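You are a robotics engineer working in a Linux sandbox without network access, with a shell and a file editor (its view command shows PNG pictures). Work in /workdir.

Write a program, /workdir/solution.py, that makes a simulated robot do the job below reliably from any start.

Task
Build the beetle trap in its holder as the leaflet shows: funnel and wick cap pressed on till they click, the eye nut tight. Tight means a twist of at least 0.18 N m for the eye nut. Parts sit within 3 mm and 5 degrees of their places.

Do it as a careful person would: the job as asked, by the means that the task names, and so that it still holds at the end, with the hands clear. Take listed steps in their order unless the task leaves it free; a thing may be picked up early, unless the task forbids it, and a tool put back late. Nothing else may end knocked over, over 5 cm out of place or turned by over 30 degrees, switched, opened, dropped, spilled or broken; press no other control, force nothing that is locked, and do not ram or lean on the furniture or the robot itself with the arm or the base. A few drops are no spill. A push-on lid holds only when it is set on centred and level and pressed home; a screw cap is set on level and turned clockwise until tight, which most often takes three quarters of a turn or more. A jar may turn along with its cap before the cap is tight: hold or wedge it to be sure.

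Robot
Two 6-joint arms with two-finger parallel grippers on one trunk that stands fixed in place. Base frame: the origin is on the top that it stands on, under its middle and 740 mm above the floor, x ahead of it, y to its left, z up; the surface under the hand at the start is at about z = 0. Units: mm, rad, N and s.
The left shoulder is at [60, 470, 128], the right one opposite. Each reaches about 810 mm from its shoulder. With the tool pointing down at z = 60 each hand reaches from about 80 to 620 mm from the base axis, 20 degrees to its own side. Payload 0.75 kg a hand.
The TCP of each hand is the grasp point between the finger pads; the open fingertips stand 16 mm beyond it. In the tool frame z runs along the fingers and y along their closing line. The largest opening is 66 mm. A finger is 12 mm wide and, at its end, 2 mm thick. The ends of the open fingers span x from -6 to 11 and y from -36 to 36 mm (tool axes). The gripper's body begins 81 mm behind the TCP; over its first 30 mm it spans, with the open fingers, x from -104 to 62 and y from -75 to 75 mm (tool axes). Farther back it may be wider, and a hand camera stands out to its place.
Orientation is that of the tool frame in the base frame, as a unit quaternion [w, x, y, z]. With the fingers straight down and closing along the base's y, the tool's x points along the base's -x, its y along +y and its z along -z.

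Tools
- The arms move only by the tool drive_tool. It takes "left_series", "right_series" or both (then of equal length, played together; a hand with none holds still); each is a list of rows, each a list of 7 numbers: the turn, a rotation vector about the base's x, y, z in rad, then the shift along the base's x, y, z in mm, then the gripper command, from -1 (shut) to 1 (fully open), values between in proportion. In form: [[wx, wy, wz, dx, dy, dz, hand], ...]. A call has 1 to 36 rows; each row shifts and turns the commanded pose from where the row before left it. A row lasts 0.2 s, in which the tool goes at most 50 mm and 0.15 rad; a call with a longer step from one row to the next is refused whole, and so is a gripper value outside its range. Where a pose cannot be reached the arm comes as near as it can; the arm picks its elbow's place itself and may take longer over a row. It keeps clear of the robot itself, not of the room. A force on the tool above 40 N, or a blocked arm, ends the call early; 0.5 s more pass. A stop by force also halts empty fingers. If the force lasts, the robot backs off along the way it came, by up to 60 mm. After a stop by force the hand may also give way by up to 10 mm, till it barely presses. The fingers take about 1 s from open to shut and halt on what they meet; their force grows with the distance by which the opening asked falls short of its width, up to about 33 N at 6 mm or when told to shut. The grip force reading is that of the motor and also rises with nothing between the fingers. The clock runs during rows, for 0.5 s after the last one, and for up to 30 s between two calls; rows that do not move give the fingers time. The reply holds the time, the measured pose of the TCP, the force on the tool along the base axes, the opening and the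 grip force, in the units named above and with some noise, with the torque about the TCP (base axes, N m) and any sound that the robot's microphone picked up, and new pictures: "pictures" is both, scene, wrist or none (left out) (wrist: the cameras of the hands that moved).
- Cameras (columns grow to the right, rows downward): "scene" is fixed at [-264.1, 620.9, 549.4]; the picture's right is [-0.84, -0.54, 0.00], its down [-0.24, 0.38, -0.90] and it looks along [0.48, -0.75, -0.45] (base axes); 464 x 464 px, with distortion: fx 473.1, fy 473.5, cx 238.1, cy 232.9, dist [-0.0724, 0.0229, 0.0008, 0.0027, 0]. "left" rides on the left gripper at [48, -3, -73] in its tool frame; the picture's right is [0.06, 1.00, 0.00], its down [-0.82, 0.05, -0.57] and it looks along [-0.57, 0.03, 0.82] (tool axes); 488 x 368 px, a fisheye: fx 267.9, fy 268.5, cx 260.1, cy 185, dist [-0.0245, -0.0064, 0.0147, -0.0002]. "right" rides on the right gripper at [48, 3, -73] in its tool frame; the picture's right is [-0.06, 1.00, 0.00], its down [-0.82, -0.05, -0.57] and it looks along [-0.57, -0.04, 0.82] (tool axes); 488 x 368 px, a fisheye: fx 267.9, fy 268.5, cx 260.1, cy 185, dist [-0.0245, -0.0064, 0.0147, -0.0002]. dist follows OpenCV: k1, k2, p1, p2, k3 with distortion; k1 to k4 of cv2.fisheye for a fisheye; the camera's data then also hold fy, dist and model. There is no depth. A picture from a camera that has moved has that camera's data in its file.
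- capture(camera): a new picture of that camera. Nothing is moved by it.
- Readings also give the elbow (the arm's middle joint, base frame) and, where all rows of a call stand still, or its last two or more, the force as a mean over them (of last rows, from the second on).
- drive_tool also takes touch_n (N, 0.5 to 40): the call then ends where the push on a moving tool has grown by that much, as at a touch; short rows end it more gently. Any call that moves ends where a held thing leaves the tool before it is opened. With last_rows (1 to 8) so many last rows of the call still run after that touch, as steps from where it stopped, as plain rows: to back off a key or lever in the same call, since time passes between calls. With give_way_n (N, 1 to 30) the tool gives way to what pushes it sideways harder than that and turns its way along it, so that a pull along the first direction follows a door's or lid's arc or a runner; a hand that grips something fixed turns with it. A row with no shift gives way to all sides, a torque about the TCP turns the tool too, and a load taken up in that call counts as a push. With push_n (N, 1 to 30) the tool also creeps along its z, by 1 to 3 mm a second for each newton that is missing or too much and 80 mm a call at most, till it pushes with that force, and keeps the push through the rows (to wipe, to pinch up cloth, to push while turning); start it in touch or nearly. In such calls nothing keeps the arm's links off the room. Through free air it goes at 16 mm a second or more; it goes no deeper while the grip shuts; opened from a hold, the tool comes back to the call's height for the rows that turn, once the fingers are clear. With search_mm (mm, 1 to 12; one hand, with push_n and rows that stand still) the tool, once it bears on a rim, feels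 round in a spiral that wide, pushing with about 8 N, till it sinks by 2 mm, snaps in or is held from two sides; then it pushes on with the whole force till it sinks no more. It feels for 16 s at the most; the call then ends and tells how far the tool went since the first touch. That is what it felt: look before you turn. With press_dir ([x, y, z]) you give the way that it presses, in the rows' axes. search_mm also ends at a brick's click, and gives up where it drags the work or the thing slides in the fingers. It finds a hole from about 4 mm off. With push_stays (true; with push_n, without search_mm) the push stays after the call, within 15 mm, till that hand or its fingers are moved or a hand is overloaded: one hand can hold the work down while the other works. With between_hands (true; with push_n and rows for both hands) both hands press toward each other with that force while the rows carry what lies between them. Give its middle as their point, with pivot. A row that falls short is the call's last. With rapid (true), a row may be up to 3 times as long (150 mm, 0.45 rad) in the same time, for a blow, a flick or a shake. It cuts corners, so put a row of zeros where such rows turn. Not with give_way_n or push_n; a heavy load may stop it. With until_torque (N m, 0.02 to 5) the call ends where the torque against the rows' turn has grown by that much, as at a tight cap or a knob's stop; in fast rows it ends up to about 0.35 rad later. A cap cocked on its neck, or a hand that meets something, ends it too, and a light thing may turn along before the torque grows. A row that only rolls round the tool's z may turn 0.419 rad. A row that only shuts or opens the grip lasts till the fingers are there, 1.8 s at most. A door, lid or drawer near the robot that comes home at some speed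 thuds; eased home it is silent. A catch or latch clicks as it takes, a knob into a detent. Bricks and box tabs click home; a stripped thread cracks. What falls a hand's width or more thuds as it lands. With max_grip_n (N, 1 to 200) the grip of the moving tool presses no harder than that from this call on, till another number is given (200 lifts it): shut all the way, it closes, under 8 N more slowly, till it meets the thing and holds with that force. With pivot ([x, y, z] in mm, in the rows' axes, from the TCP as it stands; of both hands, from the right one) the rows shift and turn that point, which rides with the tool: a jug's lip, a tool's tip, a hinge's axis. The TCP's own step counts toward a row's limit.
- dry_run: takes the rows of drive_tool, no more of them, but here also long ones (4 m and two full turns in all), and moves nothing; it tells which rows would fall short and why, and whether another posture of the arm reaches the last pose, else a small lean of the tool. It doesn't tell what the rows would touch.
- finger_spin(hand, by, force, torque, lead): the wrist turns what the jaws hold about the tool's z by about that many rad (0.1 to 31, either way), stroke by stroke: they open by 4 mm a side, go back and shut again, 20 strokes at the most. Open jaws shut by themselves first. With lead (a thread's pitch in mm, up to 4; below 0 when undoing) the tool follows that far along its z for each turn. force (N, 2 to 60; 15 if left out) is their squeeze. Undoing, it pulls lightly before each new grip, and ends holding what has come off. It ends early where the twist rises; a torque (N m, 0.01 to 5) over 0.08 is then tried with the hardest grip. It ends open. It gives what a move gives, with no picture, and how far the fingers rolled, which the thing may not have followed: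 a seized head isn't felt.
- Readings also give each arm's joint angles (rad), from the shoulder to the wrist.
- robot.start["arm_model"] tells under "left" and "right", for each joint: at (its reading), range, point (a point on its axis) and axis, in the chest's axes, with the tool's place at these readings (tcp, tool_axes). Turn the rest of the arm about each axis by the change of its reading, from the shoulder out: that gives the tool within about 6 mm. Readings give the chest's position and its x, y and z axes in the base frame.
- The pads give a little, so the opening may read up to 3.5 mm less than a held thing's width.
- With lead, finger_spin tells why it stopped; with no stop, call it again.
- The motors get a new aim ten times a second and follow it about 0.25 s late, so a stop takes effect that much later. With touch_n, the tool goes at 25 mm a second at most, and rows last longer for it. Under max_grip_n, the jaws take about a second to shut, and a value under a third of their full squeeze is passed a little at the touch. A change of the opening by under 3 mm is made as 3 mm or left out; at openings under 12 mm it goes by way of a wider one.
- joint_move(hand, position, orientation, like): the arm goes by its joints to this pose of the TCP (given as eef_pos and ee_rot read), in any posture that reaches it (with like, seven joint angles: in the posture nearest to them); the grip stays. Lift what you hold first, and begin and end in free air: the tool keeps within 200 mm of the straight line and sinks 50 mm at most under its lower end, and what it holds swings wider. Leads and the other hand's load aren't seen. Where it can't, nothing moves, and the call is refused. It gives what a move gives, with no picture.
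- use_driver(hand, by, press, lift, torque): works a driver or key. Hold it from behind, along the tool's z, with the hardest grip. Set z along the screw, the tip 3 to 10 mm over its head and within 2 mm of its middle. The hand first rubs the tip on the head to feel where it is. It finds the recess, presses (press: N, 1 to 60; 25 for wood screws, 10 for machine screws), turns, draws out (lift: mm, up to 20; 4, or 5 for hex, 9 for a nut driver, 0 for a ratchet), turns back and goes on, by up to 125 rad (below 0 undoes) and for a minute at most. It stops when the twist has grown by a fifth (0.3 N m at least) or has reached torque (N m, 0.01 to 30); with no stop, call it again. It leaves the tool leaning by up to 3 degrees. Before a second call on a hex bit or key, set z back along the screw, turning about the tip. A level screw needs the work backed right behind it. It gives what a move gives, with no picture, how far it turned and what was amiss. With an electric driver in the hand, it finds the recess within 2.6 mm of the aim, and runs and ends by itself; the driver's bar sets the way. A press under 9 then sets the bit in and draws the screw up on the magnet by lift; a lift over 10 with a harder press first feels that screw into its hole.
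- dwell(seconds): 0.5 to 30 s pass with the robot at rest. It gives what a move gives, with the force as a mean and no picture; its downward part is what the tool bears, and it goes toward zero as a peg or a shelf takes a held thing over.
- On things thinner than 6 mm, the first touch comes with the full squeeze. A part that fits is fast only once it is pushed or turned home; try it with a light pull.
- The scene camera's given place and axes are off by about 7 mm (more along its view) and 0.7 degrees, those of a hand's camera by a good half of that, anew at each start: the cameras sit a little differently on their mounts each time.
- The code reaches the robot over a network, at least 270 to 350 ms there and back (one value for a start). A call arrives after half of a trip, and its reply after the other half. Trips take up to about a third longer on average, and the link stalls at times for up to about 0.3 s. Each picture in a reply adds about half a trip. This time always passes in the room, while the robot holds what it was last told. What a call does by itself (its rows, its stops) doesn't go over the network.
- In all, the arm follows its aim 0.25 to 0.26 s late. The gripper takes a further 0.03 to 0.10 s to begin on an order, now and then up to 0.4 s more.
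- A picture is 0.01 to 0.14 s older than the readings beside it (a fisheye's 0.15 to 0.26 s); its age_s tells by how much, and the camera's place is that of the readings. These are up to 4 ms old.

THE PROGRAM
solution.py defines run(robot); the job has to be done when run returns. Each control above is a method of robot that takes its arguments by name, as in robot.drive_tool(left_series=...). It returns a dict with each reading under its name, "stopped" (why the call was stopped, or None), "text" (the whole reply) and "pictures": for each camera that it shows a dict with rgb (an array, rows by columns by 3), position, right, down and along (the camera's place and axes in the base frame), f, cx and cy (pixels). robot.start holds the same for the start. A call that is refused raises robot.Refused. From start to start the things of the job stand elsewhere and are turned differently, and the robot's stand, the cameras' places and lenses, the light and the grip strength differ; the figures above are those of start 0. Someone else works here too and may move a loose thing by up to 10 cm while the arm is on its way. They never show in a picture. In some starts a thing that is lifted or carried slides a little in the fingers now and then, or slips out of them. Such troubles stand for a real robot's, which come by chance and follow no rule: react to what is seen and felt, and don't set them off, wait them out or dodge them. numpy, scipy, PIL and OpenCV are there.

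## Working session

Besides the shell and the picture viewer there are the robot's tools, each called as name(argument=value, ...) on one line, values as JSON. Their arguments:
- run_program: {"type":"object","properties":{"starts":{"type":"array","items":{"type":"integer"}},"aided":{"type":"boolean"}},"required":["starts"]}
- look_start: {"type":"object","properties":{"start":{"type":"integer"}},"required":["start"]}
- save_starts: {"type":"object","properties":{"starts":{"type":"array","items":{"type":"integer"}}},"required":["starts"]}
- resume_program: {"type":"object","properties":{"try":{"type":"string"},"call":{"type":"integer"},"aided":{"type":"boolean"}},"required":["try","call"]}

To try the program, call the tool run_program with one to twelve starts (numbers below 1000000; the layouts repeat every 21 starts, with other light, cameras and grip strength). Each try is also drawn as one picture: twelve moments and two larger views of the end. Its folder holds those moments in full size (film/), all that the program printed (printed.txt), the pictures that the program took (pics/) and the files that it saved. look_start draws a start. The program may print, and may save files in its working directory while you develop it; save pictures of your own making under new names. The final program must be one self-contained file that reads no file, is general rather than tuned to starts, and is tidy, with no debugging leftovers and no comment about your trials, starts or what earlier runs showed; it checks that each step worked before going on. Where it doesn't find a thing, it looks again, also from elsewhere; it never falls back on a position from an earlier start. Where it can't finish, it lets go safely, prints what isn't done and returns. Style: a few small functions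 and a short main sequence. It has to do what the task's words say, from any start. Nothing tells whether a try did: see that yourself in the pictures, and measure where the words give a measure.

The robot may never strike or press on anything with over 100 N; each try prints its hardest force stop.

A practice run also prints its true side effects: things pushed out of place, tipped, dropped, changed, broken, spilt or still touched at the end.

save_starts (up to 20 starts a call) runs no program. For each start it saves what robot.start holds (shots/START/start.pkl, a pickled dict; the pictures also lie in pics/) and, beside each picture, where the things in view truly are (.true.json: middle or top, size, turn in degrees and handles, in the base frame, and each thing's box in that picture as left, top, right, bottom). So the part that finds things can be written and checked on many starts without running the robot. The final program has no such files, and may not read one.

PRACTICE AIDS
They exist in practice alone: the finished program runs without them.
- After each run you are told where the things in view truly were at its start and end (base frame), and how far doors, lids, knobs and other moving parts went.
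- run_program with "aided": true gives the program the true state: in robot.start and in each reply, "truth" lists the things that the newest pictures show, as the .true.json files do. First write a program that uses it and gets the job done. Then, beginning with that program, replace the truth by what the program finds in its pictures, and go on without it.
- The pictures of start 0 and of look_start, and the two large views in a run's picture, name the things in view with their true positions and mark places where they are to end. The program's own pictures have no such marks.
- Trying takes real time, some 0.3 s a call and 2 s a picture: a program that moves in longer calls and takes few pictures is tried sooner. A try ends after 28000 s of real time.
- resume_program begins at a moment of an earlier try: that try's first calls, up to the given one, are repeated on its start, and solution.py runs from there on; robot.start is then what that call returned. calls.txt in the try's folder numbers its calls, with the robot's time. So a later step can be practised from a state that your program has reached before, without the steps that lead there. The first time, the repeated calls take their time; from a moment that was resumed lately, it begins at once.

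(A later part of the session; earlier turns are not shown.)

```bash
cd /workdir && ls -la . src dev runs start0 start0/pics && cat src/*.py
```

```text
.:
total 8632
drwxr-xr-x  8 agent agent    4096 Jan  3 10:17 .
drwxr-xr-x 22 root  root     4096 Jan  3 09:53 ..
drwxr-xr-x  2 agent agent    4096 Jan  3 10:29 dev
-rw-r--r--  1 agent agent 2659205 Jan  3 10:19 m.png
-rw-r--r--  1 agent agent 1995421 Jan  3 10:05 m0.png
-rw-r--r--  1 agent agent 2064221 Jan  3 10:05 m1.png
-rw-r--r--  1 agent agent 2059705 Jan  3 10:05 m2.png
drwxr-xr-x  2 agent agent    4096 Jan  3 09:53 pics
drwxr-xr-x 12 agent agent    4096 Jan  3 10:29 runs
drwxr-xr-x 23 agent agent    4096 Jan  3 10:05 shots
-rw-r--r--  1 agent agent    5936 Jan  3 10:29 solution.py
drwxr-xr-x  2 agent agent    4096 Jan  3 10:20 src
drwxr-xr-x  3 agent agent    4096 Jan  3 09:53 start0
-rw-r--r--  1 agent agent    4946 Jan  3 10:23 t.py
-rw-r--r--  1 agent agent     711 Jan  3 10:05 tab.py

dev:
total 76
drwxr-xr-x 2 agent agent 4096 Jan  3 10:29 .
drwxr-xr-x 8 agent agent 4096 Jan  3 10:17 ..
-rw-r--r-- 1 agent agent 4012 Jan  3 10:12 ba.py
-rw-r--r-- 1 agent agent 5289 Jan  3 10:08 base0.py
-rw-r--r-- 1 agent agent  601 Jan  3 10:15 crop.py
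-rw-r--r-- 1 agent agent 3791 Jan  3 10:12 fitk.py
-rw-r--r-- 1 agent agent  524 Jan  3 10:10 logm.py
-rw-r--r-- 1 agent agent 1850 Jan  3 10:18 m1.py
-rw-r--r-- 1 agent agent 1640 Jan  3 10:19 m2.py
-rw-r--r-- 1 agent agent 5075 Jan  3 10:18 meas.py
-rw-r--r-- 1 agent agent 1371 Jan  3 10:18 mkcal.py
-rw-r--r-- 1 agent agent  836 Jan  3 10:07 mont.py
-rw-r--r-- 1 agent agent 2209 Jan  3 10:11 sfm.py
-rw-r--r-- 1 agent agent 1560 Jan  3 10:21 x1.py
-rw-r--r-- 1 agent agent 1565 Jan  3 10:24 x2.py
-rw-r--r-- 1 agent agent 1165 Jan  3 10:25 x3.py
-rw-r--r-- 1 agent agent 1311 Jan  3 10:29 x4.py

runs:
total 48
drwxr-xr-x 12 agent agent 4096 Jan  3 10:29 .
drwxr-xr-x  8 agent agent 4096 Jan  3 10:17 ..
drwxr-xr-x  3 agent agent 4096 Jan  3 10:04 002_start1
drwxr-xr-x  4 agent agent 4096 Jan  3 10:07 004_start0
drwxr-xr-x  4 agent agent 4096 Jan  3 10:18 005_start0
drwxr-xr-x  4 agent agent 4096 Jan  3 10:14 006_start0
drwxr-xr-x  4 agent agent 4096 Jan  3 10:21 007_start0
drwxr-xr-x  4 agent agent 4096 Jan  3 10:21 007_start3
drwxr-xr-x  4 agent agent 4096 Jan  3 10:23 008_start3
drwxr-xr-x  4 agent agent 4096 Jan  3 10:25 009_start3
drwxr-xr-x  4 agent agent 4096 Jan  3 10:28 010_start3
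drwxr-xr-x  4 agent agent 4096 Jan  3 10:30 011_start3

src:
total 28
drwxr-xr-x 2 agent agent 4096 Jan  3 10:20 .
drwxr-xr-x 8 agent agent 4096 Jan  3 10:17 ..
-rw-r--r-- 1 agent agent   95 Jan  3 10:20 00_head.py
-rw-r--r-- 1 agent agent 2435 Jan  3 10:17 10_geometry.py
-rw-r--r-- 1 agent agent 4163 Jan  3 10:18 20_shapes.py
-rw-r--r-- 1 agent agent 2095 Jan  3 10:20 30_kinematics.py

start0:
total 12
drwxr-xr-x 3 agent agent 4096 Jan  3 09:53 .
drwxr-xr-x 8 agent agent 4096 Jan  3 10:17 ..
drwxr-xr-x 2 agent agent 4096 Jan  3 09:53 pics

start0/pics:
total 872
drwxr-xr-x 2 agent agent   4096 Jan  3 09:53 .
drwxr-xr-x 3 agent agent   4096 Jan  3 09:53 ..
-rw-r--r-- 1 agent agent    268 Jan  1  1970 000_left.json
-rw-r--r-- 1 agent agent 280510 Jan  1  1970 000_left.png
-rw-r--r-- 1 agent agent    276 Jan  1  1970 000_right.json
-rw-r--r-- 1 agent agent 282645 Jan  1  1970 000_right.png
-rw-r--r-- 1 agent agent    275 Jan  1  1970 000_scene.json
-rw-r--r-- 1 agent agent 300488 Jan  1  1970 000_scene.png
import itertools

import cv2
import numpy as np
from scipy.spatial.transform import Rotation


# ---------------------------------------------------------------- geometry
# Poses are 4 x 4 matrices, lengths mm, angles rad unless a name says degrees.

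X_AXIS, Y_AXIS, Z_AXIS = np.eye(3)
DEG = np.pi / 180


def unit(v):
    v = np.asarray(v, float)
    return v / (np.linalg.norm(v, axis=-1, keepdims=True) + 1e-12)


def shift(x=0., y=0., z=0.):
    T = np.eye(4)
    T[:3, 3] = x, y, z
    return T


def turn(rotvec):
    T = np.eye(4)
    T[:3, :3] = cv2.Rodrigues(np.array(rotvec, float))[0]
    return T


def about(axis, degrees):
    return turn(axis * degrees * DEG)


def frame(x, z, origin):
    """The pose whose z axis is z and whose x axis is as near to x as can be."""
    z = unit(z)
    y = unit(np.cross(z, x))
    T = shift(*origin)
    T[:3, :3] = np.array([np.cross(y, z), y, z]).T
    return T


def inv(T):
    out = np.eye(4)
    out[:3, :3] = T[:3, :3].T
    out[:3, 3] = -T[:3, :3].T @ T[:3, 3]
    return out


def carry(T, points):
    return np.asarray(points, float) @ T[:3, :3].T + T[:3, 3]


def nudge(T, step):
    """T shifted by step[:3] and turned about its own origin by step[3:], both in base axes."""
    out = turn(step[3:]) @ T
    out[:3, 3] = T[:3, 3] + step[:3]
    return out


def gap(A, B):
    """The step that nudges A to B."""
    return np.r_[B[:3, 3] - A[:3, 3], Rotation.from_matrix(B[:3, :3] @ A[:3, :3].T).as_rotvec()]


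def apart(A, B):
    """Distance (mm) and angle (degrees) between two poses."""
    step = gap(A, B)
    return np.linalg.norm(step[:3]), np.linalg.norm(step[3:]) / DEG


def tilt_of(T):
    return np.arccos(np.clip(T[2, 2], -1, 1)) / DEG


class Lens:
    """A hand camera's fisheye."""

    def __init__(self, picture):
        self.f = np.array([picture["f"], picture["fy"]])
        self.c = np.array([picture["cx"], picture["cy"]])
        self.poly = np.r_[np.array(picture["dist"])[::-1], 1.]

    def pixels(self, points):
        r = np.hypot(points[..., 0], points[..., 1]) + 1e-9
        a = np.minimum(np.arctan2(r, points[..., 2]), 1.5)
        return points[..., :2] * (a * np.polyval(self.poly, a * a) / r)[..., None] * self.f + self.c

    def rays(self, pixels):
        m = (np.asarray(pixels, float) - self.c) / self.f
        a = d = np.linalg.norm(m, axis=-1) + 1e-9
        for _ in range(5):
            a = d / np.polyval(self.poly, a * a)
        return np.concatenate([m * (np.sin(a) / d)[..., None], np.cos(a)[..., None]], -1)


# ---------------------------------------------------------------- shapes of the parts

def lathe(profile, sides=32, at=np.eye(4)):
    """Rings of a solid of revolution about z; profile holds (radius, z), counterclockwise."""
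    a = (np.arange(sides) + .5) * 2 * np.pi / sides
    grow = 1 / np.cos(np.pi / sides) if sides == 4 else 1 + (np.pi / sides) ** 2 / 3
    circle = np.c_[np.cos(a), np.sin(a)] * grow
    return carry(at, [np.c_[circle * r, np.full(sides, z)] for r, z in profile])


def rod(radius, z0, z1, sides=24, at=np.eye(4)):
    return lathe([(0, z0), (radius, z0), (radius, z1), (0, z1)], sides, at)


def slab(outline, z0, z1, at=np.eye(4)):
    """Rings of a prism with a counterclockwise, star-shaped outline."""
    rim = np.array(outline, float)
    middle = rim * 0 + rim.mean(0)
    return carry(at, [np.c_[o, np.full(len(rim), z)]
                      for o, z in ((middle, z0), (rim, z0), (rim, z1), (middle, z1))])


def box(x0, x1, y0, y1, z0, z1, at=np.eye(4)):
    return slab([(x0, y0), (x1, y0), (x1, y1), (x0, y1)], z0, z1, at)


def four(make):
    return [make(about(Z_AXIS, 90 * k)) for k in range(4)]


class Shape:
    """Triangles, edge samples and surface samples of a union of solids."""

    def __init__(self, solids, step=3.):
        triangles, edges = [], []
        for a in solids:
            b = np.roll(a, -1, 1)
            quads = np.stack([a[:-1], b[:-1], b[1:], a[1:]], 2)
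            triangles += [quads[:, :, k].reshape(-1, 3, 3) for k in ([0, 1, 2], [0, 2, 3])]
            n = unit(np.cross(b[1:] - a[:-1], a[1:] - b[:-1]))
            edges += [np.stack([a[1:-1], b[1:-1], n[:-1], n[1:]], 2).reshape(-1, 4, 3),
                      np.stack([b[:-1], b[1:], n, np.roll(n, -1, 1)], 2).reshape(-1, 4, 3)]
        t = np.concatenate(triangles)
        normal = np.cross(t[:, 1] - t[:, 0], t[:, 2] - t[:, 0])
        area = np.linalg.norm(normal, axis=1) / 2
        self.triangles, self.facing = t[area > 1e-6], unit(normal[area > 1e-6])
        self._sample_edges(np.concatenate(edges), step)
        self._sample_surface(area[area > 1e-6])

    def _sample_edges(self, e, step):
        length = np.linalg.norm(e[:, 1] - e[:, 0], axis=1)
        bend = (e[:, 2] * e[:, 3]).sum(1)
        keep = (length > 1e-3) & (bend < .9999)
        e, length, bend = e[keep], length[keep], bend[keep]
        count = np.maximum(1, np.round(length / step)).astype(int)
        k = np.repeat(np.arange(len(e)), count)
        along = np.concatenate([(np.arange(c) + .5) / c for c in count])[:, None]
        self.points = e[k, 0] + (e[k, 1] - e[k, 0]) * along
        self.tangents = unit(e[k, 1] - e[k, 0])
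        self.sides = e[k, 2:]
        self.crease = bend[k] < .8
        self.share = np.minimum(1, (length / count)[k] / step)

    def _sample_surface(self, area, count=400):
        rng = np.random.default_rng(0)
        k = rng.choice(len(area), count, p=area / area.sum())
        self.skin = np.einsum("nk,nkd->nd", rng.dirichlet([1, 1, 1], count), self.triangles[k])
        self.skin_facing = self.facing[k]

    def hides(self, eye, points, slack=.4):
        """Which of the points this shape hides from the eye (all in the shape's axes)."""
        t = self.triangles - eye
        depth = (t[:, 0] * self.facing).sum(1)
        front = depth < 0
        t, rays = t[front], (points - eye).astype(np.float32)
        inside = np.ones((len(rays), len(t)), bool)
        for k in range(3):
            inside &= rays @ np.cross(t[:, k], t[:, k - 1]).astype(np.float32).T > 0
        i, j = np.nonzero(inside)
        beyond = (rays[i] * self.facing[front][j]).sum(1) - depth[front][j] < -slack / 4
        hidden = np.zeros(len(rays), bool)
        hidden[i[beyond]] = True
        return hidden

    def outline(self, eye):
        """Indices of the edge samples that show from the eye, and which are silhouettes."""
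        front = np.einsum("nkd,nd->nk", self.sides, eye - self.points) > 0
        rim = front[:, 0] != front[:, 1]
        k = np.nonzero(rim | (self.crease & front[:, 0]))[0]
        k = k[~self.hides(eye, self.points[k] + .1 * self.sides[k].sum(1))]
        return k, rim[k]


# ---------------------------------------------------------------- the arms' geometry

JOINTS = [0, 1, 3, 4, 5, 6]
UPPER_ARM, FOREARM, HAND = np.array([59.5, 0., 300.]), 300., 200.
LOWEST = np.array([-2.95, -1.7, .24, -2.95, .2, -2.95])
HIGHEST = np.array([2.95, 1.18, 3.05, 2.95, 2.13, 2.95])
FLANGE = about(Y_AXIS, 90)


def links(shoulder, q):
    """Poses of the upper arm, the forearm, the wrist and the tool."""
    upper = shift(*shoulder) @ turn([0, 0, q[0]]) @ turn([0, q[1], 0])
    fore = upper @ shift(*UPPER_ARM) @ turn([0, q[2] - np.pi / 2, 0])
    wrist = fore @ shift(FOREARM) @ turn([q[3], 0, 0]) @ turn([0, q[4], 0])
    return upper, fore, wrist, wrist @ turn([q[5], 0, 0]) @ shift(HAND) @ FLANGE


def joints_for(shoulder, tool):
    """Elbow-up joint angles for a tool pose; the arm is stretched towards it if it is too far."""
    w = tool[:3, 3] - HAND * tool[:3, 2] - shoulder
    a, d = np.linalg.norm(UPPER_ARM), np.linalg.norm(w)
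    heading, rise = np.arctan2(w[1], w[0]), np.arctan2(w[2], np.hypot(w[0], w[1]))
    up = rise + np.arccos(np.clip((a * a + d * d - FOREARM ** 2) / (2 * a * d), -1, 1))
    out = rise - np.arccos(np.clip((FOREARM ** 2 + d * d - a * a) / (2 * FOREARM * d), -1, 1))
    lean = np.arctan2(UPPER_ARM[2], UPPER_ARM[0]) - up
    M = turn([0, out, 0]) @ turn([0, 0, -heading]) @ tool @ FLANGE.T
    return np.array([heading, lean, np.pi / 2 - lean - out, np.arctan2(M[1, 0], -M[2, 0]),
                     np.arccos(np.clip(M[0, 0], -1, 1)), np.arctan2(M[0, 1], M[0, 2])])


def jacobian(shoulder, q, point):
    """Shift of the point and turn of the tool for each joint's turn."""
    upper, fore, wrist, _ = links(shoulder, q)
    axes = np.array([Z_AXIS, upper[:3, 1], fore[:3, 1], fore[:3, 0], wrist[:3, 1], wrist[:3, 0]])
    pivots = np.array([T[:3, 3] for T in (upper, upper, fore, wrist, wrist, wrist)])
    return np.r_[np.cross(axes, point - pivots).T, axes.T]


def read_pose(reply, side):
    T = shift(*reply[side + "_eef_pos"])
    T[:3, :3] = Rotation.from_quat(np.roll(reply[side + "_ee_rot"], -1)).as_matrix()
    return T
```

```bash
cd /workdir && cat dev/base0.py dev/sfm.py dev/ba.py dev/meas.py dev/m1.py dev/m2.py dev/mont.py dev/logm.py
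```

```text
import numpy as np, cv2, pickle, time
from scipy.spatial.transform import Rotation as Rot
np.set_printoptions(precision=2,suppress=True,linewidth=160)
def unit(v): v=np.asarray(v,float); return v/np.linalg.norm(v)
def qR(q): return Rot.from_quat([q[1],q[2],q[3],q[0]]).as_matrix()
def rv(v): return Rot.from_rotvec(v).as_matrix()
DOWN=np.diag([-1.,1,-1])
def Rz(d): return rv([0,0,np.radians(d)])
def Ry(d): return rv([0,np.radians(d),0])
def Rx(d): return rv([np.radians(d),0,0])
LOG=[]
class Arm:
    def __init__(s,robot,side):
        s.r=robot;s.side=side;s.last=robot.start;s.g=1.0
        s.p=np.array(s.last[side+'_eef_pos']);s.R=qR(s.last[side+'_ee_rot'])
    def pose(s): return np.array(s.last[s.side+'_eef_pos']),qR(s.last[s.side+'_ee_rot'])
    def go(s,p,R=None,g=None,step=30,hold=1,**k):
        p0,R0=s.pose()
        if R is None:R=R0
        if g is not None:s.g=g
        d=np.array(p)-p0;w=Rot.from_matrix(R@R0.T).as_rotvec()
        n=int(max(1,np.ceil(np.linalg.norm(d)/step),np.ceil(np.linalg.norm(w)/0.12)))
        rows=[[*(w/n),*(d/n),s.g]]*n+[[0]*6+[s.g]]*hold
        rows=[[float(x) for x in r] for r in rows]
        while rows:
            s.last=s.r.drive_tool(**{s.side+'_series':rows[:36]},**k);rows=rows[36:]
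        p1,R1=s.pose()
        print(s.side,'go',np.array(p),'->',p1-p,np.degrees(Rot.from_matrix(R1@R.T).as_rotvec()),s.last['stopped'],s.last[s.side+'_wrist_force'])
        return s.last
    def snap(s,tag=''):
        r=s.r.capture(camera=s.side)
        LOG.append(dict(tag=tag,side=s.side,reply={k:v for k,v in r.items()},last={k:v for k,v in s.last.items() if k!='pictures'}))
        return r
def dump(): pickle.dump(LOG,open('log.pkl','wb'))
SH={'left':np.array([60,470,128.]),'right':np.array([60,-470,128.])}
def fk(side,q):
    m=1 if side=='right' else -1
    q1,q2,q4,q5,q6,q7=m*q[0],q[1],q[3],m*q[4],q[5],m*q[6]
    A=rv([0,0,q1])@rv([0,q2,0]);e=SH[side]+A@[59.5,0,300]
    B=A@rv([0,q4-np.pi/2,0]);w=e+B@[300,0,0]
    C=B@rv([q5,0,0])@rv([0,q6,0])@rv([q7,0,0])
    return w+C@[200,0,0],C@np.array([[0,0,1],[0,1,0],[-1,0,0.]])
def ik(side,p,R):
    m=1 if side=='right' else -1
    w=np.array(p)-R[:,2]*200-SH[side]
    q1=np.arctan2(w[1],w[0]);r=np.hypot(w[0],w[1]);D=np.hypot(r,w[2]);a=np.hypot(59.5,300)
    if D>a+300-1 or D<60:return None
    el=np.arctan2(w[2],r)
    up=el+np.arccos((a*a+D*D-300**2)/(2*a*D));fo=el-np.arccos((300**2+D*D-a*a)/(2*300*D))
    q2=np.arctan2(300,59.5)-up;q4=np.pi/2-q2-fo
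    B=rv([0,0,q1])@rv([0,-fo,0])
    M=B.T@R@np.array([[0,0,1],[0,1,0],[-1,0,0.]]).T
    q6=np.arccos(np.clip(M[0,0],-1,1));q5=np.arctan2(M[1,0],-M[2,0]);q7=np.arctan2(M[0,1],M[0,2])
    q=np.array([m*q1,q2,0,q4,m*q5,q6,m*q7])
    if abs(q1)>3.0 or not -1.8<q2<1.2 or q4>3.08 or abs(q5)>3 or q6>2.17 or abs(q7)>3.0:return None
    return q
CAMT=np.array([48,0,-73.])
def look(target,dist,az,pitch,roll=0):
    """tool pose with camera axis heading az, pitch from vertical, at dist from target"""
    R=Rz(az)@Ry(-(pitch-35))@DOWN
    al=R@np.array([-0.57,0,0.82]);R=rv(al*np.radians(roll))@R
    return np.array(target)-al*dist-R@CAMT,R
def hand_pts(w=66):
    P=[]
    for z in np.arange(16,-82,-8):
        for s in(-1,1):
            for y in (w/2,w/2+3+(16-z)*0.4):
                for x in(-6-(16-z)*.12,11+(16-z)*.12):P.append([x,s*y,z])
    for z in(-81,-111,-150):
        for x in np.linspace(-104,62,8):
            for y in np.linspace(-75,75,7):P.append([x,y,z])
    return np.array(P)
HP=hand_pts()
def obstacles(truth):
    O=[]
    for t in truth:
        c=t['centre'];sz=t['size']
        if t['name']=='trap leaflet':continue
        r=np.hypot(sz[0],sz[1])/2
        if t['name']=='trap roof':r=80
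        if t['name']=='trap funnel':r=125
        O.append((c[0],c[1],r,t['foot_top_z'][1] if t['name']!='trap funnel' else 165))
    O+=[(0,0,70,900),(60,470,110,500),(60,-470,110,500),(270,-75,80,45)]
    return O
def free(p,R,O,m=12):
    P=p+HP@R.T
    if P[:,2].min()<m:return False
    if ((P[:,0]>515+P[:,2]*0.55)&(P[:,2]<290)&(P[:,1]>-310)&(P[:,1]<150)).any():return False
    for x,y,r,h in O:
        if ((np.hypot(P[:,0]-x,P[:,1]-y)<r+m)&(P[:,2]<h+m)).any():return False
    return True
def goj(A,p,R,O):
    """joint-interpolated move, lifted till free"""
    p0,R0=A.pose()
    for h in (0,60,120,180,240):
        way=[(p0,R0),(np.array([p0[0],p0[1],max(h,p0[2])]),R0),(np.array([p[0],p[1],max(h,p[2])]),R),(p,R)]
        qs=[ik(A.side,*w) for w in way]
        if any(q is None for q in qs):continue
        path=[fk(A.side,a+(b-a)*t) for a,b in zip(qs,qs[1:]) for n in [int(np.abs(b-a).max()/0.05)+1] for t in np.arange(1,n+1)/n]
        if all(free(*x,O,6) for x in path):break
    else: return False
    rows=[];pp,RR=p0,R0
    for i,(a,B) in enumerate(path):
        nx=path[min(i+1,len(path)-1)]
        if i==len(path)-1 or np.linalg.norm(nx[0]-pp)>45 or Rot.from_matrix(nx[1]@RR.T).magnitude()>0.14:
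            rows.append([float(x) for x in [*Rot.from_matrix(B@RR.T).as_rotvec(),*(a-pp),A.g]]);pp,RR=a,B
    rows+=[[0.]*6+[A.g]]*2
    while rows:
        A.last=A.r.drive_tool(**{A.side+'_series':rows[:36]});rows=rows[36:]
    p1,R1=A.pose()
    print(A.side,np.round(p),(p1-p).round(1),np.degrees(Rot.from_matrix(R1@R.T).as_rotvec()).round(1),A.last['stopped'])
    return True
import sys
exec(open('/workdir/dev/base0.py').read())
from scipy.optimize import least_squares
from scipy.sparse import lil_matrix
F=np.array([267.9,268.5]);C0=np.array([260.1,185.]);K=[-0.0245,-0.0064,0.0147,-0.0002]
def proj(X):
    r=np.hypot(X[...,0],X[...,1])+1e-9;t=np.arctan2(r,X[...,2]);t2=t*t
    return X[...,:2]*(t*(1+t2*(K[0]+t2*(K[1]+t2*(K[2]+t2*K[3]))))/r)[...,None]*F+C0
def ray(uv):
    m=(np.asarray(uv,float)-C0)/F;d=np.linalg.norm(m,axis=-1)+1e-12;t=d.copy()
    for _ in range(8):
        t2=t*t;t=d/(1+t2*(K[0]+t2*(K[1]+t2*(K[2]+t2*K[3]))))
    return np.concatenate([m*(np.sin(t)/d)[...,None],np.cos(t)[...,None]],-1)
def campose(pic):
    M=np.array([pic['right'],pic['down'],pic['along']]).T;u,_,v=np.linalg.svd(M);return np.array(pic['position'],float),u@v
def fingermask(L,side):
    ims=np.array([l['reply']['pictures'][side]['rgb'].max(2) for l in L if l['side']==side])
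    m=(np.percentile(ims,85,axis=0)<95).astype(np.uint8)
    return cv2.dilate(m,np.ones((9,9),np.uint8))
X0,Y0,RES=-100,-750,1.0
GX,GY=np.meshgrid(np.arange(0,750)*RES+X0,np.arange(0,1250)*RES+Y0)
G=np.dstack([GX,GY,0*GX])
def ortho(rgb,mask,p,R):
    Xc=(G-p)@R;uv=proj(Xc).astype(np.float32)
    d=np.linalg.norm(Xc,axis=2)
    f=cv2.GaussianBlur(rgb.astype(np.float32),(0,0),0.7)
    s=f.sum(2)+1;wood=(f[...,0]>f[...,1]*1.04)&(f[...,1]>f[...,2]*1.13)&(f[...,0]<f[...,1]*1.9)&(mask==0)&(s>100)
    wood=cv2.erode(wood.astype(np.uint8),np.ones((5,5),np.uint8))
    g=cv2.remap(np.log(f[...,1]+f[...,0]+10),uv[...,0],uv[...,1],cv2.INTER_LINEAR)
    ok=(cv2.remap(wood,uv[...,0],uv[...,1],cv2.INTER_NEAREST)>0)&(d*d/p[2]<700)&(Xc[...,2]>0)
    w=ok.astype(np.float32)
    bl=lambda s:cv2.GaussianBlur(g*w,(0,0),s)/(cv2.GaussianBlur(w,(0,0),s)+1e-6)
    return (bl(1.0)-bl(5))*w,ok
if __name__=='__main__':
    L=pickle.load(open(sys.argv[1]+'/log.pkl','rb'))
    M={s:fingermask(L,s) for s in('left','right')}
    ims=[]
    for i in(0,1,3,9,12,14):
        l=L[i];pic=l['reply']['pictures'][l['side']];o,ok=ortho(pic['rgb'],M[l['side']],*campose(pic))
        ims.append(np.clip(128+o*2500,0,255).astype(np.uint8)[100:850,150:700])
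    cv2.imwrite('m.png',np.vstack([np.hstack(ims[:3]),np.hstack(ims[3:])]))
exec(open('/workdir/dev/sfm.py').read().rsplit("\nif __name__",1)[0])
def ortho(rgb,mask,p,R):
    Xc=(G-p)@R;uv=proj(Xc).astype(np.float32)
    d=np.linalg.norm(Xc,axis=2)
    f=cv2.GaussianBlur(rgb.astype(np.float32),(0,0),0.7)
    s=f.sum(2)+1;wood=(f[...,0]>f[...,1]*1.04)&(f[...,1]>f[...,2]*1.13)&(f[...,0]<f[...,1]*1.45)&(mask==0)&(s>100)
    wood=cv2.erode(wood.astype(np.uint8),np.ones((7,7),np.uint8),borderValue=0)
    g=cv2.remap(np.log(f[...,1]+f[...,0]+10),uv[...,0],uv[...,1],cv2.INTER_LINEAR)
    ok=(cv2.remap(wood,uv[...,0],uv[...,1],cv2.INTER_NEAREST)>0)&(d*d/p[2]<600)&(Xc[...,2]>0)&FREE
    w=ok.astype(np.float32)
    bl=lambda s:cv2.GaussianBlur(g*w,(0,0),s)/(cv2.GaussianBlur(w,(0,0),s)+1e-6)
    return np.clip(bl(1.0)-bl(4),-.05,.05)*w,ok
def matches(O,poses,S,H=20):
    out=[]
    full=[cv2.boxFilter(o[1].astype(np.float32),-1,(2*H+1,2*H+1))[::25,::25]>0.9 for o in O]
    for i in range(len(O)):
        for j in range(i):
            for a,b in np.argwhere(full[i]&full[j])*25:
                if min(a,b)<H+S or a+H+S>=G.shape[0] or b+H+S>=G.shape[1]:continue
                r=cv2.matchTemplate(O[j][0][a-H-S:a+H+S+1,b-H-S:b+H+S+1],O[i][0][a-H:a+H+1,b-H:b+H+1],cv2.TM_CCOEFF_NORMED)
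                y,x=np.unravel_index(r.argmax(),r.shape)
                if r[y,x]<0.55 or min(x,y)<1 or max(x,y)>2*S-1:continue
                q=r[y-1:y+2,x-1:x+2].astype(float)
                g=np.array([q[1,2]-q[1,0],q[2,1]-q[0,1]])/2;hxy=(q[2,2]+q[0,0]-q[0,2]-q[2,0])/4
                Hs=-np.array([[q[1,2]+q[1,0]-2*q[1,1],hxy],[hxy,q[2,1]+q[0,1]-2*q[1,1]]])
                if np.linalg.eigvalsh(Hs)[0]<0.005:continue
                d=np.linalg.solve(Hs,g)+[x-S,y-S]
                Pi=G[a,b];Pj=Pi+[d[0],d[1],0]
                W=np.linalg.cholesky(Hs/(1.02-r[y,x])*10).T
                out.append((i,j,(Pi-poses[i][0])@poses[i][1],(Pj-poses[j][0])@poses[j][1],W))
    return [np.array(x) for x in zip(*out)]
def resid(P,R,m):
    def hit(k,r):
        d=np.einsum('nij,nj->ni',R[k],r);return P[k,:2]-d[:,:2]*(P[k,2]/d[:,2])[:,None]
    return np.einsum('nij,nj->ni',m[4],hit(m[0],m[2])-hit(m[1],m[3]))
if __name__=='__main__':
    L=pickle.load(open(sys.argv[1]+'/log.pkl','rb'))
    M={s:fingermask(L,s) for s in('left','right') if any(l['side']==s for l in L)}
    FREE=(GX>-80)&(GX<620)
    for t in L[0]['reply']['truth']:
        if t['name'] in('fin rack','trap leaflet'):
            q=(G-t['centre'])@Rz(t['yaw']);FREE&=~((abs(q[...,0])<t['size'][0]/2+25)&(abs(q[...,1])<t['size'][1]/2+25))
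    pics=[l['reply']['pictures'][l['side']] for l in L];N=len(L)
    P0=np.array([campose(p)[0] for p in pics]);R0=np.array([campose(p)[1] for p in pics])
    x=np.zeros((N,6))
    get=lambda x:(P0+x[:,:3],Rot.from_rotvec(x[:,3:]/200).as_matrix()@R0)
    for S in(14,10,5,3):
        P,R=get(x)
        O=[ortho(pics[i]['rgb'],M[L[i]['side']],P[i],R[i]) for i in range(N)]
        m=matches(O,list(zip(P,R)),S)
        for it in range(15):
            r=resid(*get(x),m);n=len(r);J=np.zeros((n,2,N*6))
            for k in range(N*6):
                y=x.copy().ravel();y[k]+=1e-3;J[:,:,k]=(resid(*get(y.reshape(N,6)),m)-r)/1e-3
            c=max(1,S*0.8**it);w=1/(1+(r**2).sum(1)/c**2)
            Jw=(J*w[:,None,None]).reshape(-1,N*6);A=Jw.T@J.reshape(-1,N*6)+np.eye(N*6)/5**2
            x=x-np.linalg.solve(A,Jw.T@r.ravel()+x.ravel()/5**2).reshape(N,6)
        print(S,n,np.median(np.linalg.norm(r,axis=1)),(w>.5).mean())
    P,R=get(x);sd=np.sqrt(np.diag(np.linalg.inv(A))).reshape(N,6)
    for i in range(N):
        s=L[i]['side'];Rt=qR(L[i]['last'][s+'_ee_rot']);tp=np.array(L[i]['last'][s+'_eef_pos'])
        dR=R[i]@R0[i].T;dt=P[i]+dR@(tp-P0[i])-tp
        print(i,s[0],((m[0]==i)|(m[1]==i)).sum(),'cam',x[i,:3].round(1),'tcp',dt.round(1),'rot',np.degrees(x[i,3:]/200).round(1),'tool',np.degrees(Rt.T@x[i,3:]/200).round(1),sd[i,[2,3]].round(1),np.array(L[i]['last'][s+'_joint angles'])[[0,1,3,4,5,6]].round(1))
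    pickle.dump((P,R,sd,m),open(sys.argv[1]+'/poses.pkl','wb'))
"""offline measuring of part dimensions"""
import numpy as np,cv2,pickle,sys
from scipy.spatial.transform import Rotation
from scipy.ndimage import map_coordinates
sys.path.insert(0,'/workdir/dev')
from mont import mont
np.set_printoptions(precision=2,suppress=True,linewidth=170)
for f in('10_geometry','20_shapes'):exec(open(f'/workdir/src/{f}.py').read())
class V:pass
def load(run,posefile='cal.pkl'):
    L=pickle.load(open(f'/workdir/runs/{run}/log.pkl','rb'));T=pickle.load(open(f'/workdir/runs/{run}/{posefile}','rb'));out=[];M={}
    for s in('left','right'):
        ims=np.array([l['reply']['pictures'][s]['rgb'].max(2) for l in L if l['side']==s])
        if len(ims):M[s]=cv2.dilate((np.percentile(ims,85,axis=0)<95).astype(np.uint8),np.ones((7,7),np.uint8))
    for i,(l,t) in enumerate(zip(L,T)):
        v=V();p=l['reply']['pictures'][l['side']];v.rgb=p['rgb'];v.lens=Lens(p);v.pose=t;v.mask=M[l['side']];v.i=i
        v.im=cv2.GaussianBlur(np.sqrt(v.rgb.astype(np.float32)+10),(0,0),.6);out.append(v)
    return out
def edges(v,sh,T,R):
    C=inv(v.pose)@T;k,rim=sh.outline(inv(C)[:3,3])
    uv=v.lens.pixels(carry(C,sh.points[k]));t=unit(v.lens.pixels(carry(C,sh.points[k]+sh.tangents[k]*.1))-uv);n=t[:,::-1]*[1,-1]
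    ok=(uv>6).all(1)&(uv<[482,362]).all(1);ok[ok]=v.mask[uv[ok,1].astype(int),uv[ok,0].astype(int)]==0
    k,uv,t,n=k[ok],uv[ok],t[ok],n[ok]
    if not len(k):return k,uv,n,np.zeros(0),np.zeros(0)
    s=np.arange(-R-.5,R+.6,.5);P=0
    for a in(-1,0,1):
        g=(uv[:,None]+n[:,None]*s[:,None]+t[:,None]*a).astype(np.float32);P=P+cv2.remap(v.im,g[...,0],g[...,1],cv2.INTER_CUBIC,borderMode=cv2.BORDER_REPLICATE)/3
    G=np.linalg.norm(P[:,2:]-P[:,:-2],axis=2);s=s[1:-1]
    pk=(G[:,1:-1]>=G[:,2:])&(G[:,1:-1]>=G[:,:-2]);sc=np.minimum(G[:,1:-1],.8)*pk*np.exp(-.5*(s[1:-1]/(R*.6))**2)
    j=sc.argmax(1)+1;i=np.arange(len(k));a,b,c=G[i,j-1],G[i,j],G[i,j+1]
    d=s[j]+.25*(a-c)/np.minimum(a-2*b+c,-1e-6);w=np.clip((b-.15)/.5,0,1)*(sc.max(1)>0)*sh.share[k]
    return k,uv,n,np.clip(d,-R,R),w
def fit(build,par,free,T,views,dof=(0,1,2,3,4,5),Rs=(8,8,5,5,3,3,2,2,2),parfrom=2,verbose=True):
    par=dict(par)
    for it,R in enumerate(Rs):
        solids=build(**par);sh=Shape(solids);fr=free if it>=parfrom else []
        D=[]
        for nme in fr:
            s2=Shape(build(**{**par,nme:par[nme]+1e-4}))
            D.append((s2.points-sh.points)/1e-4 if s2.points.shape==sh.points.shape else (sh.points-Shape(build(**{**par,nme:par[nme]-1e-4})).points)/1e-4)
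        Js=[];ds=[];ws=[]
        for v in views:
            k,uv,n,d,w=edges(v,sh,T,R)
            if not len(k):continue
            Ci=inv(v.pose);J=[]
            for a in dof:
                e=np.zeros(6);e[a]=1e-3/(1 if a<3 else 50);J.append(((v.lens.pixels(carry(Ci@nudge(T,e),sh.points[k]))-uv)*n).sum(1)/1e-3)
            for dd in D:J.append(((v.lens.pixels(carry(Ci@T,sh.points[k]+dd[k]*1e-3))-uv)*n).sum(1)/1e-3)
            Js.append(np.array(J).T);ds.append(d);ws.append(w)
        J,d,w0=np.vstack(Js),np.concatenate(ds),np.concatenate(ws);x=np.zeros(J.shape[1])
        for _ in range(6):
            w=w0/(1+((d-J@x)/(R/4))**2)**2;A=(J.T*w)@J+np.eye(len(x))*.5;x=np.linalg.solve(A,(J.T*w)@d)
        e=np.zeros(6);e[list(dof)]=x[:len(dof)];e[3:]/=50;T=nudge(T,e)
        for nme,dx in zip(fr,x[len(dof):]):par[nme]+=dx
    if verbose:
        sd=np.sqrt(np.diag(np.linalg.inv(A)))
        print('pos',T[:3,3],'zyz',Rotation.from_matrix(T[:3,:3]).as_euler('ZYZ',degrees=True) if T[2,2]<.99999 else np.degrees(np.arctan2(T[1,0],T[0,0])),'med',np.median(abs(d[w0>.3])).round(2),'inl',(w.sum()/len(w)).round(2))
        print('  ',', '.join(f'{k}={par[k]:.2f}({s:.2f})' for k,s in zip(free,sd[len(dof):])))
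    return par,T
def overlay(v,items,size=480,half=None,centre=None,draw=True):
    uv=[]
    for sh,T in items:
        C=inv(v.pose)@T;k,_=sh.outline(inv(C)[:3,3]);uv.append(v.lens.pixels(carry(C,sh.points[k])))
    uv=np.vstack(uv);c=(uv.max(0)+uv.min(0))/2 if centre is None else v.lens.pixels(carry(inv(v.pose),centre));h=half or (uv.max(0)-uv.min(0)).max()*.55+4
    s=size/(2*h);M=np.array([[-s,0,size/2+s*c[0]],[0,-s,size/2+s*c[1]]])
    im=cv2.warpAffine(np.ascontiguousarray(v.rgb[...,::-1]),M,(size,size),flags=cv2.INTER_CUBIC);im=(255*(im/255.)**.75).astype(np.uint8)
    if draw:
        for p in uv@M[:,:2].T+M[:,2]:cv2.circle(im,tuple(int(x*8) for x in p),8,(255,255,0),-1,cv2.LINE_AA,3)
    cv2.putText(im,str(v.i),(3,14),0,.5,(0,255,255),1);return im
def quality(sh,T,views):
    a=b=0
    for v in views:
        k,uv,n,d,w=edges(v,sh,T,2);a+=(w*np.exp(-d**2)).sum();b+=sh.share[k].sum()
    return a/(b+1)
def multi(build,par,T,views,dof,sp,n=20,Rs=(10,8,6,4,3,2)):
    rng=np.random.default_rng(0);sh=Shape(build(**par));best=[]
    for i in range(n):
        e=np.zeros(6);e[list(dof)]=rng.normal(size=len(dof))*np.array(sp)*(i>0);_,T2=fit(build,par,[],nudge(T,e),views,dof,Rs,verbose=False);best.append((quality(sh,T2,views),i,T2))
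    best.sort(reverse=True);print('multi',[round(float(b[0]),2) for b in best[:6]]);return best[0][2]
exec(open('/workdir/dev/meas.py').read())
W=load('005_start0');ims=[]
def show(b,par,T,idx): ims.extend(overlay(W[i],[(Shape(b(**par)),T)],400) for i in idx)
def do(b,par,T,idx,dof,sp,sh,Rs=(4,4,4,3,3,2,2,2),fixed=()):
    print(b.__name__);V=[W[i] for i in idx];T=multi(b,par,T,V,dof,sp);par,T=fit(b,par,[k for k in par if k not in fixed],T,V,dof,Rs,0);show(b,par,T,sh);return par,T
def roof(R,e,h,r,H,sq,hx,hy,hr,hz):
    return [lathe([(0,0),(R,0),(R,e),(r,h),(r,H),(0,H)],48),rod(sq,H,H+.05,4),rod(hr,0,.05,24,shift(hx,hy,hz)@turn(unit([-hy,hx,0])*np.arctan((h-e)/(R-r))))]
def jar(a,b,H):return [lathe([(0,0),(a,0),(a,H),(b,H),(b,3),(0,3)],4)]
def holder(a,b,H,d,s,sr):return [lathe([(0,0),(a,0),(a,H),(b,H),(b,d),(0,d)],4)]+four(lambda Q:rod(sr,H,H+.3,12,Q@shift(s,s)))
def vial(r,R,z0,z1,n,H):return [lathe([(0,0),(r,0),(r,z0),(R,z0),(R,z1),(n,z1),(n,H),(0,H)],24)]
def strainer(a,z0,z1,r,H,f,fw):return [rod(a,z0,z1,4),rod(r,z1,H,16)]+four(lambda Q:rod(fw,0,z0,4,Q@shift(f,f)))
def cap(R,h,r,H):return [lathe([(0,0),(R,0),(R,h),(r,h),(r,H),(0,H)],24)]
if __name__=='__main__':
  do(roof,dict(R=78.5,e=7,h=12,r=16,H=24,sq=5.3,hx=30,hy=-30,hr=9.5,hz=11),shift(357,-418,0)@about(Z_AXIS,64),(0,1,2,3,4,8,10),(0,1,5),(1,1,.01),(0,2,4),fixed=['hx'])
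  do(jar,dict(a=27,b=24,H=75),shift(59,135,0)@about(Z_AXIS,152),(23,24,27,28,32,33),(0,1,5),(2,2,.03),(27,32),Rs=(2,2,2,2))
  do(holder,dict(a=60,b=28,H=32,d=6,s=48,sr=3.5),shift(280,-42,0),(9,10,12,14,16,17),(0,1,5),(6,6,.05),(9,10,17))
  do(vial,dict(r=8,R=13,z0=42,z1=50,n=6,H=60),shift(360,201,0),(18,19,20,22,26,31),(0,1),(2,2),(19,31))
  do(strainer,dict(a=22.5,z0=8,z1=11,r=4,H=58,f=18,fw=2),shift(396,70,0)@about(Z_AXIS,140),(18,19,21,22,23,24),(0,1,5),(2,2,.03),(19,21,22))
  do(cap,dict(R=11,h=14,r=3,H=19),shift(197,-330,0),(6,9,10,12,13,15,17),(0,1),(2,2),(6,17))
  mont(ims,'m.png',5)
exec(open('/workdir/dev/m1.py').read().rsplit("\nif __name__",1)[0])
def funnel(pl=23.5,z1=7,fl=28,z2=12,r0=24,R=65,z3=50,z4=60,Ri=61,z5=51,po=10,g=2,zp=165,te=5,zt=178,st=3,H=198,f0=60,f1=68,fz=68,fg=2,fw=5):
    return [lathe([(pl-2,0),(pl,0),(pl,z1),(fl,z1),(fl,z2),(pl-2,z2),(pl-2,0)],4),
      lathe([(r0,z2),(R,z3),(R,z4),(Ri,z4),(Ri,z5),(r0-3,z2+1),(r0,z2)],48),
      rod(te,22,zt,4),rod(st,zt,H,12)]+four(lambda Q:box(g,po,g,po,22,zp,Q))+four(lambda Q:box(f0,f1,fg,fw,z4,fz,Q))+four(lambda Q:box(f0,f1,-fw,-fg,z4,fz,Q))
def nut(r=10,h=19,R=14.5,t=3,zc=33.5,hr=3):
    a=np.arange(13)*np.pi/6
    return [lathe([(hr,5),(hr,0),(r,0),(r,h),(0,h)],24),lathe(np.c_[R+t*np.cos(a),t*np.sin(a)],24,shift(0,0,zc)@about(X_AXIS,90))]
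import inspect
dfl=lambda f:{k:v.default for k,v in inspect.signature(f).parameters.items()}
if __name__=='__main__':
  T=shift(367,-160,77)@about(Z_AXIS,-8)@about(Y_AXIS,54)@shift(0,0,-99)
  idx=(8,9,10,11,12,13,14,15,16,17,6,7)
  par=dfl(funnel);V=[W[i] for i in idx];T=multi(funnel,par,T,V,range(6),(3,3,3,.1,.1,.1),8)
  par,T=fit(funnel,par,[k for k in par if k not in('H',)],T,V,range(6),(6,6,6,5,5,4,4,4,3,3,2,2),0)
  ims+=[overlay(W[i],[(Shape(funnel(**par)),T)],600) for i in(16,11,17,13,14)]
  T=shift(261,-269,8)@about(Z_AXIS,-174)@about(X_AXIS,104)@shift(0,0,-25.5)
  V=[W[i] for i in(5,6,7,9,10,12,13,17)];par=dfl(nut);T=multi(nut,par,T,V,range(6),(2,2,1,.05,.05,.05),12)
  par,T=fit(nut,par,[k for k in par if k not in('zc',)],T,V,range(6),(3,3,3,2,2,2),0)
  ims.append(np.vstack([np.hstack([overlay(W[i],[(Shape(nut(**par)),T)],300) for i in r]) for r in((5,6),(7,10))]))
  mont(ims,'m.png',3)
import sys,cv2,numpy as np
def mont(files,out,cols=3,rot=False,scale=1,label=True):
    ims=[]
    for f in files:
        im=cv2.imread(f) if isinstance(f,str) else f.copy()
        if rot: im=np.ascontiguousarray(im[::-1,::-1])
        if scale!=1: im=cv2.resize(im,None,fx=scale,fy=scale,interpolation=cv2.INTER_CUBIC)
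        if label and isinstance(f,str): cv2.putText(im,f.split('/')[-1][:-4],(3,14),0,0.5,(0,255,255),1)
        ims.append(im)
    h=max(i.shape[0] for i in ims);w=max(i.shape[1] for i in ims)
    ims=[cv2.copyMakeBorder(i,0,h-i.shape[0],0,w-i.shape[1],0) for i in ims]
    while len(ims)%cols: ims.append(np.zeros_like(ims[0]))
    cv2.imwrite(out,np.vstack([np.hstack(ims[i:i+cols]) for i in range(0,len(ims),cols)]))
if __name__=='__main__':
    a=sys.argv[1:];mont(a[4:],a[0],int(a[1]),a[2]=='1',float(a[3]))
import sys,pickle,cv2,numpy as np
sys.path.insert(0,'/workdir/dev')
from mont import mont
run=sys.argv[1];idx=eval(sys.argv[2]);cols=int(sys.argv[3]);sc=float(sys.argv[4])
L=pickle.load(open(f'/workdir/runs/{run}/log.pkl','rb'));ims=[]
for i in idx:
    l=L[i];im=np.ascontiguousarray(l['reply']['pictures'][l['side']]['rgb'][::-1,::-1,::-1])
    im=cv2.resize(im,None,fx=sc,fy=sc,interpolation=cv2.INTER_CUBIC)
    cv2.putText(im,f"{i} {l['tag']}",(3,14),0,0.5,(0,255,255),1);ims.append(im)
mont(ims,'/workdir/m.png',cols)
```

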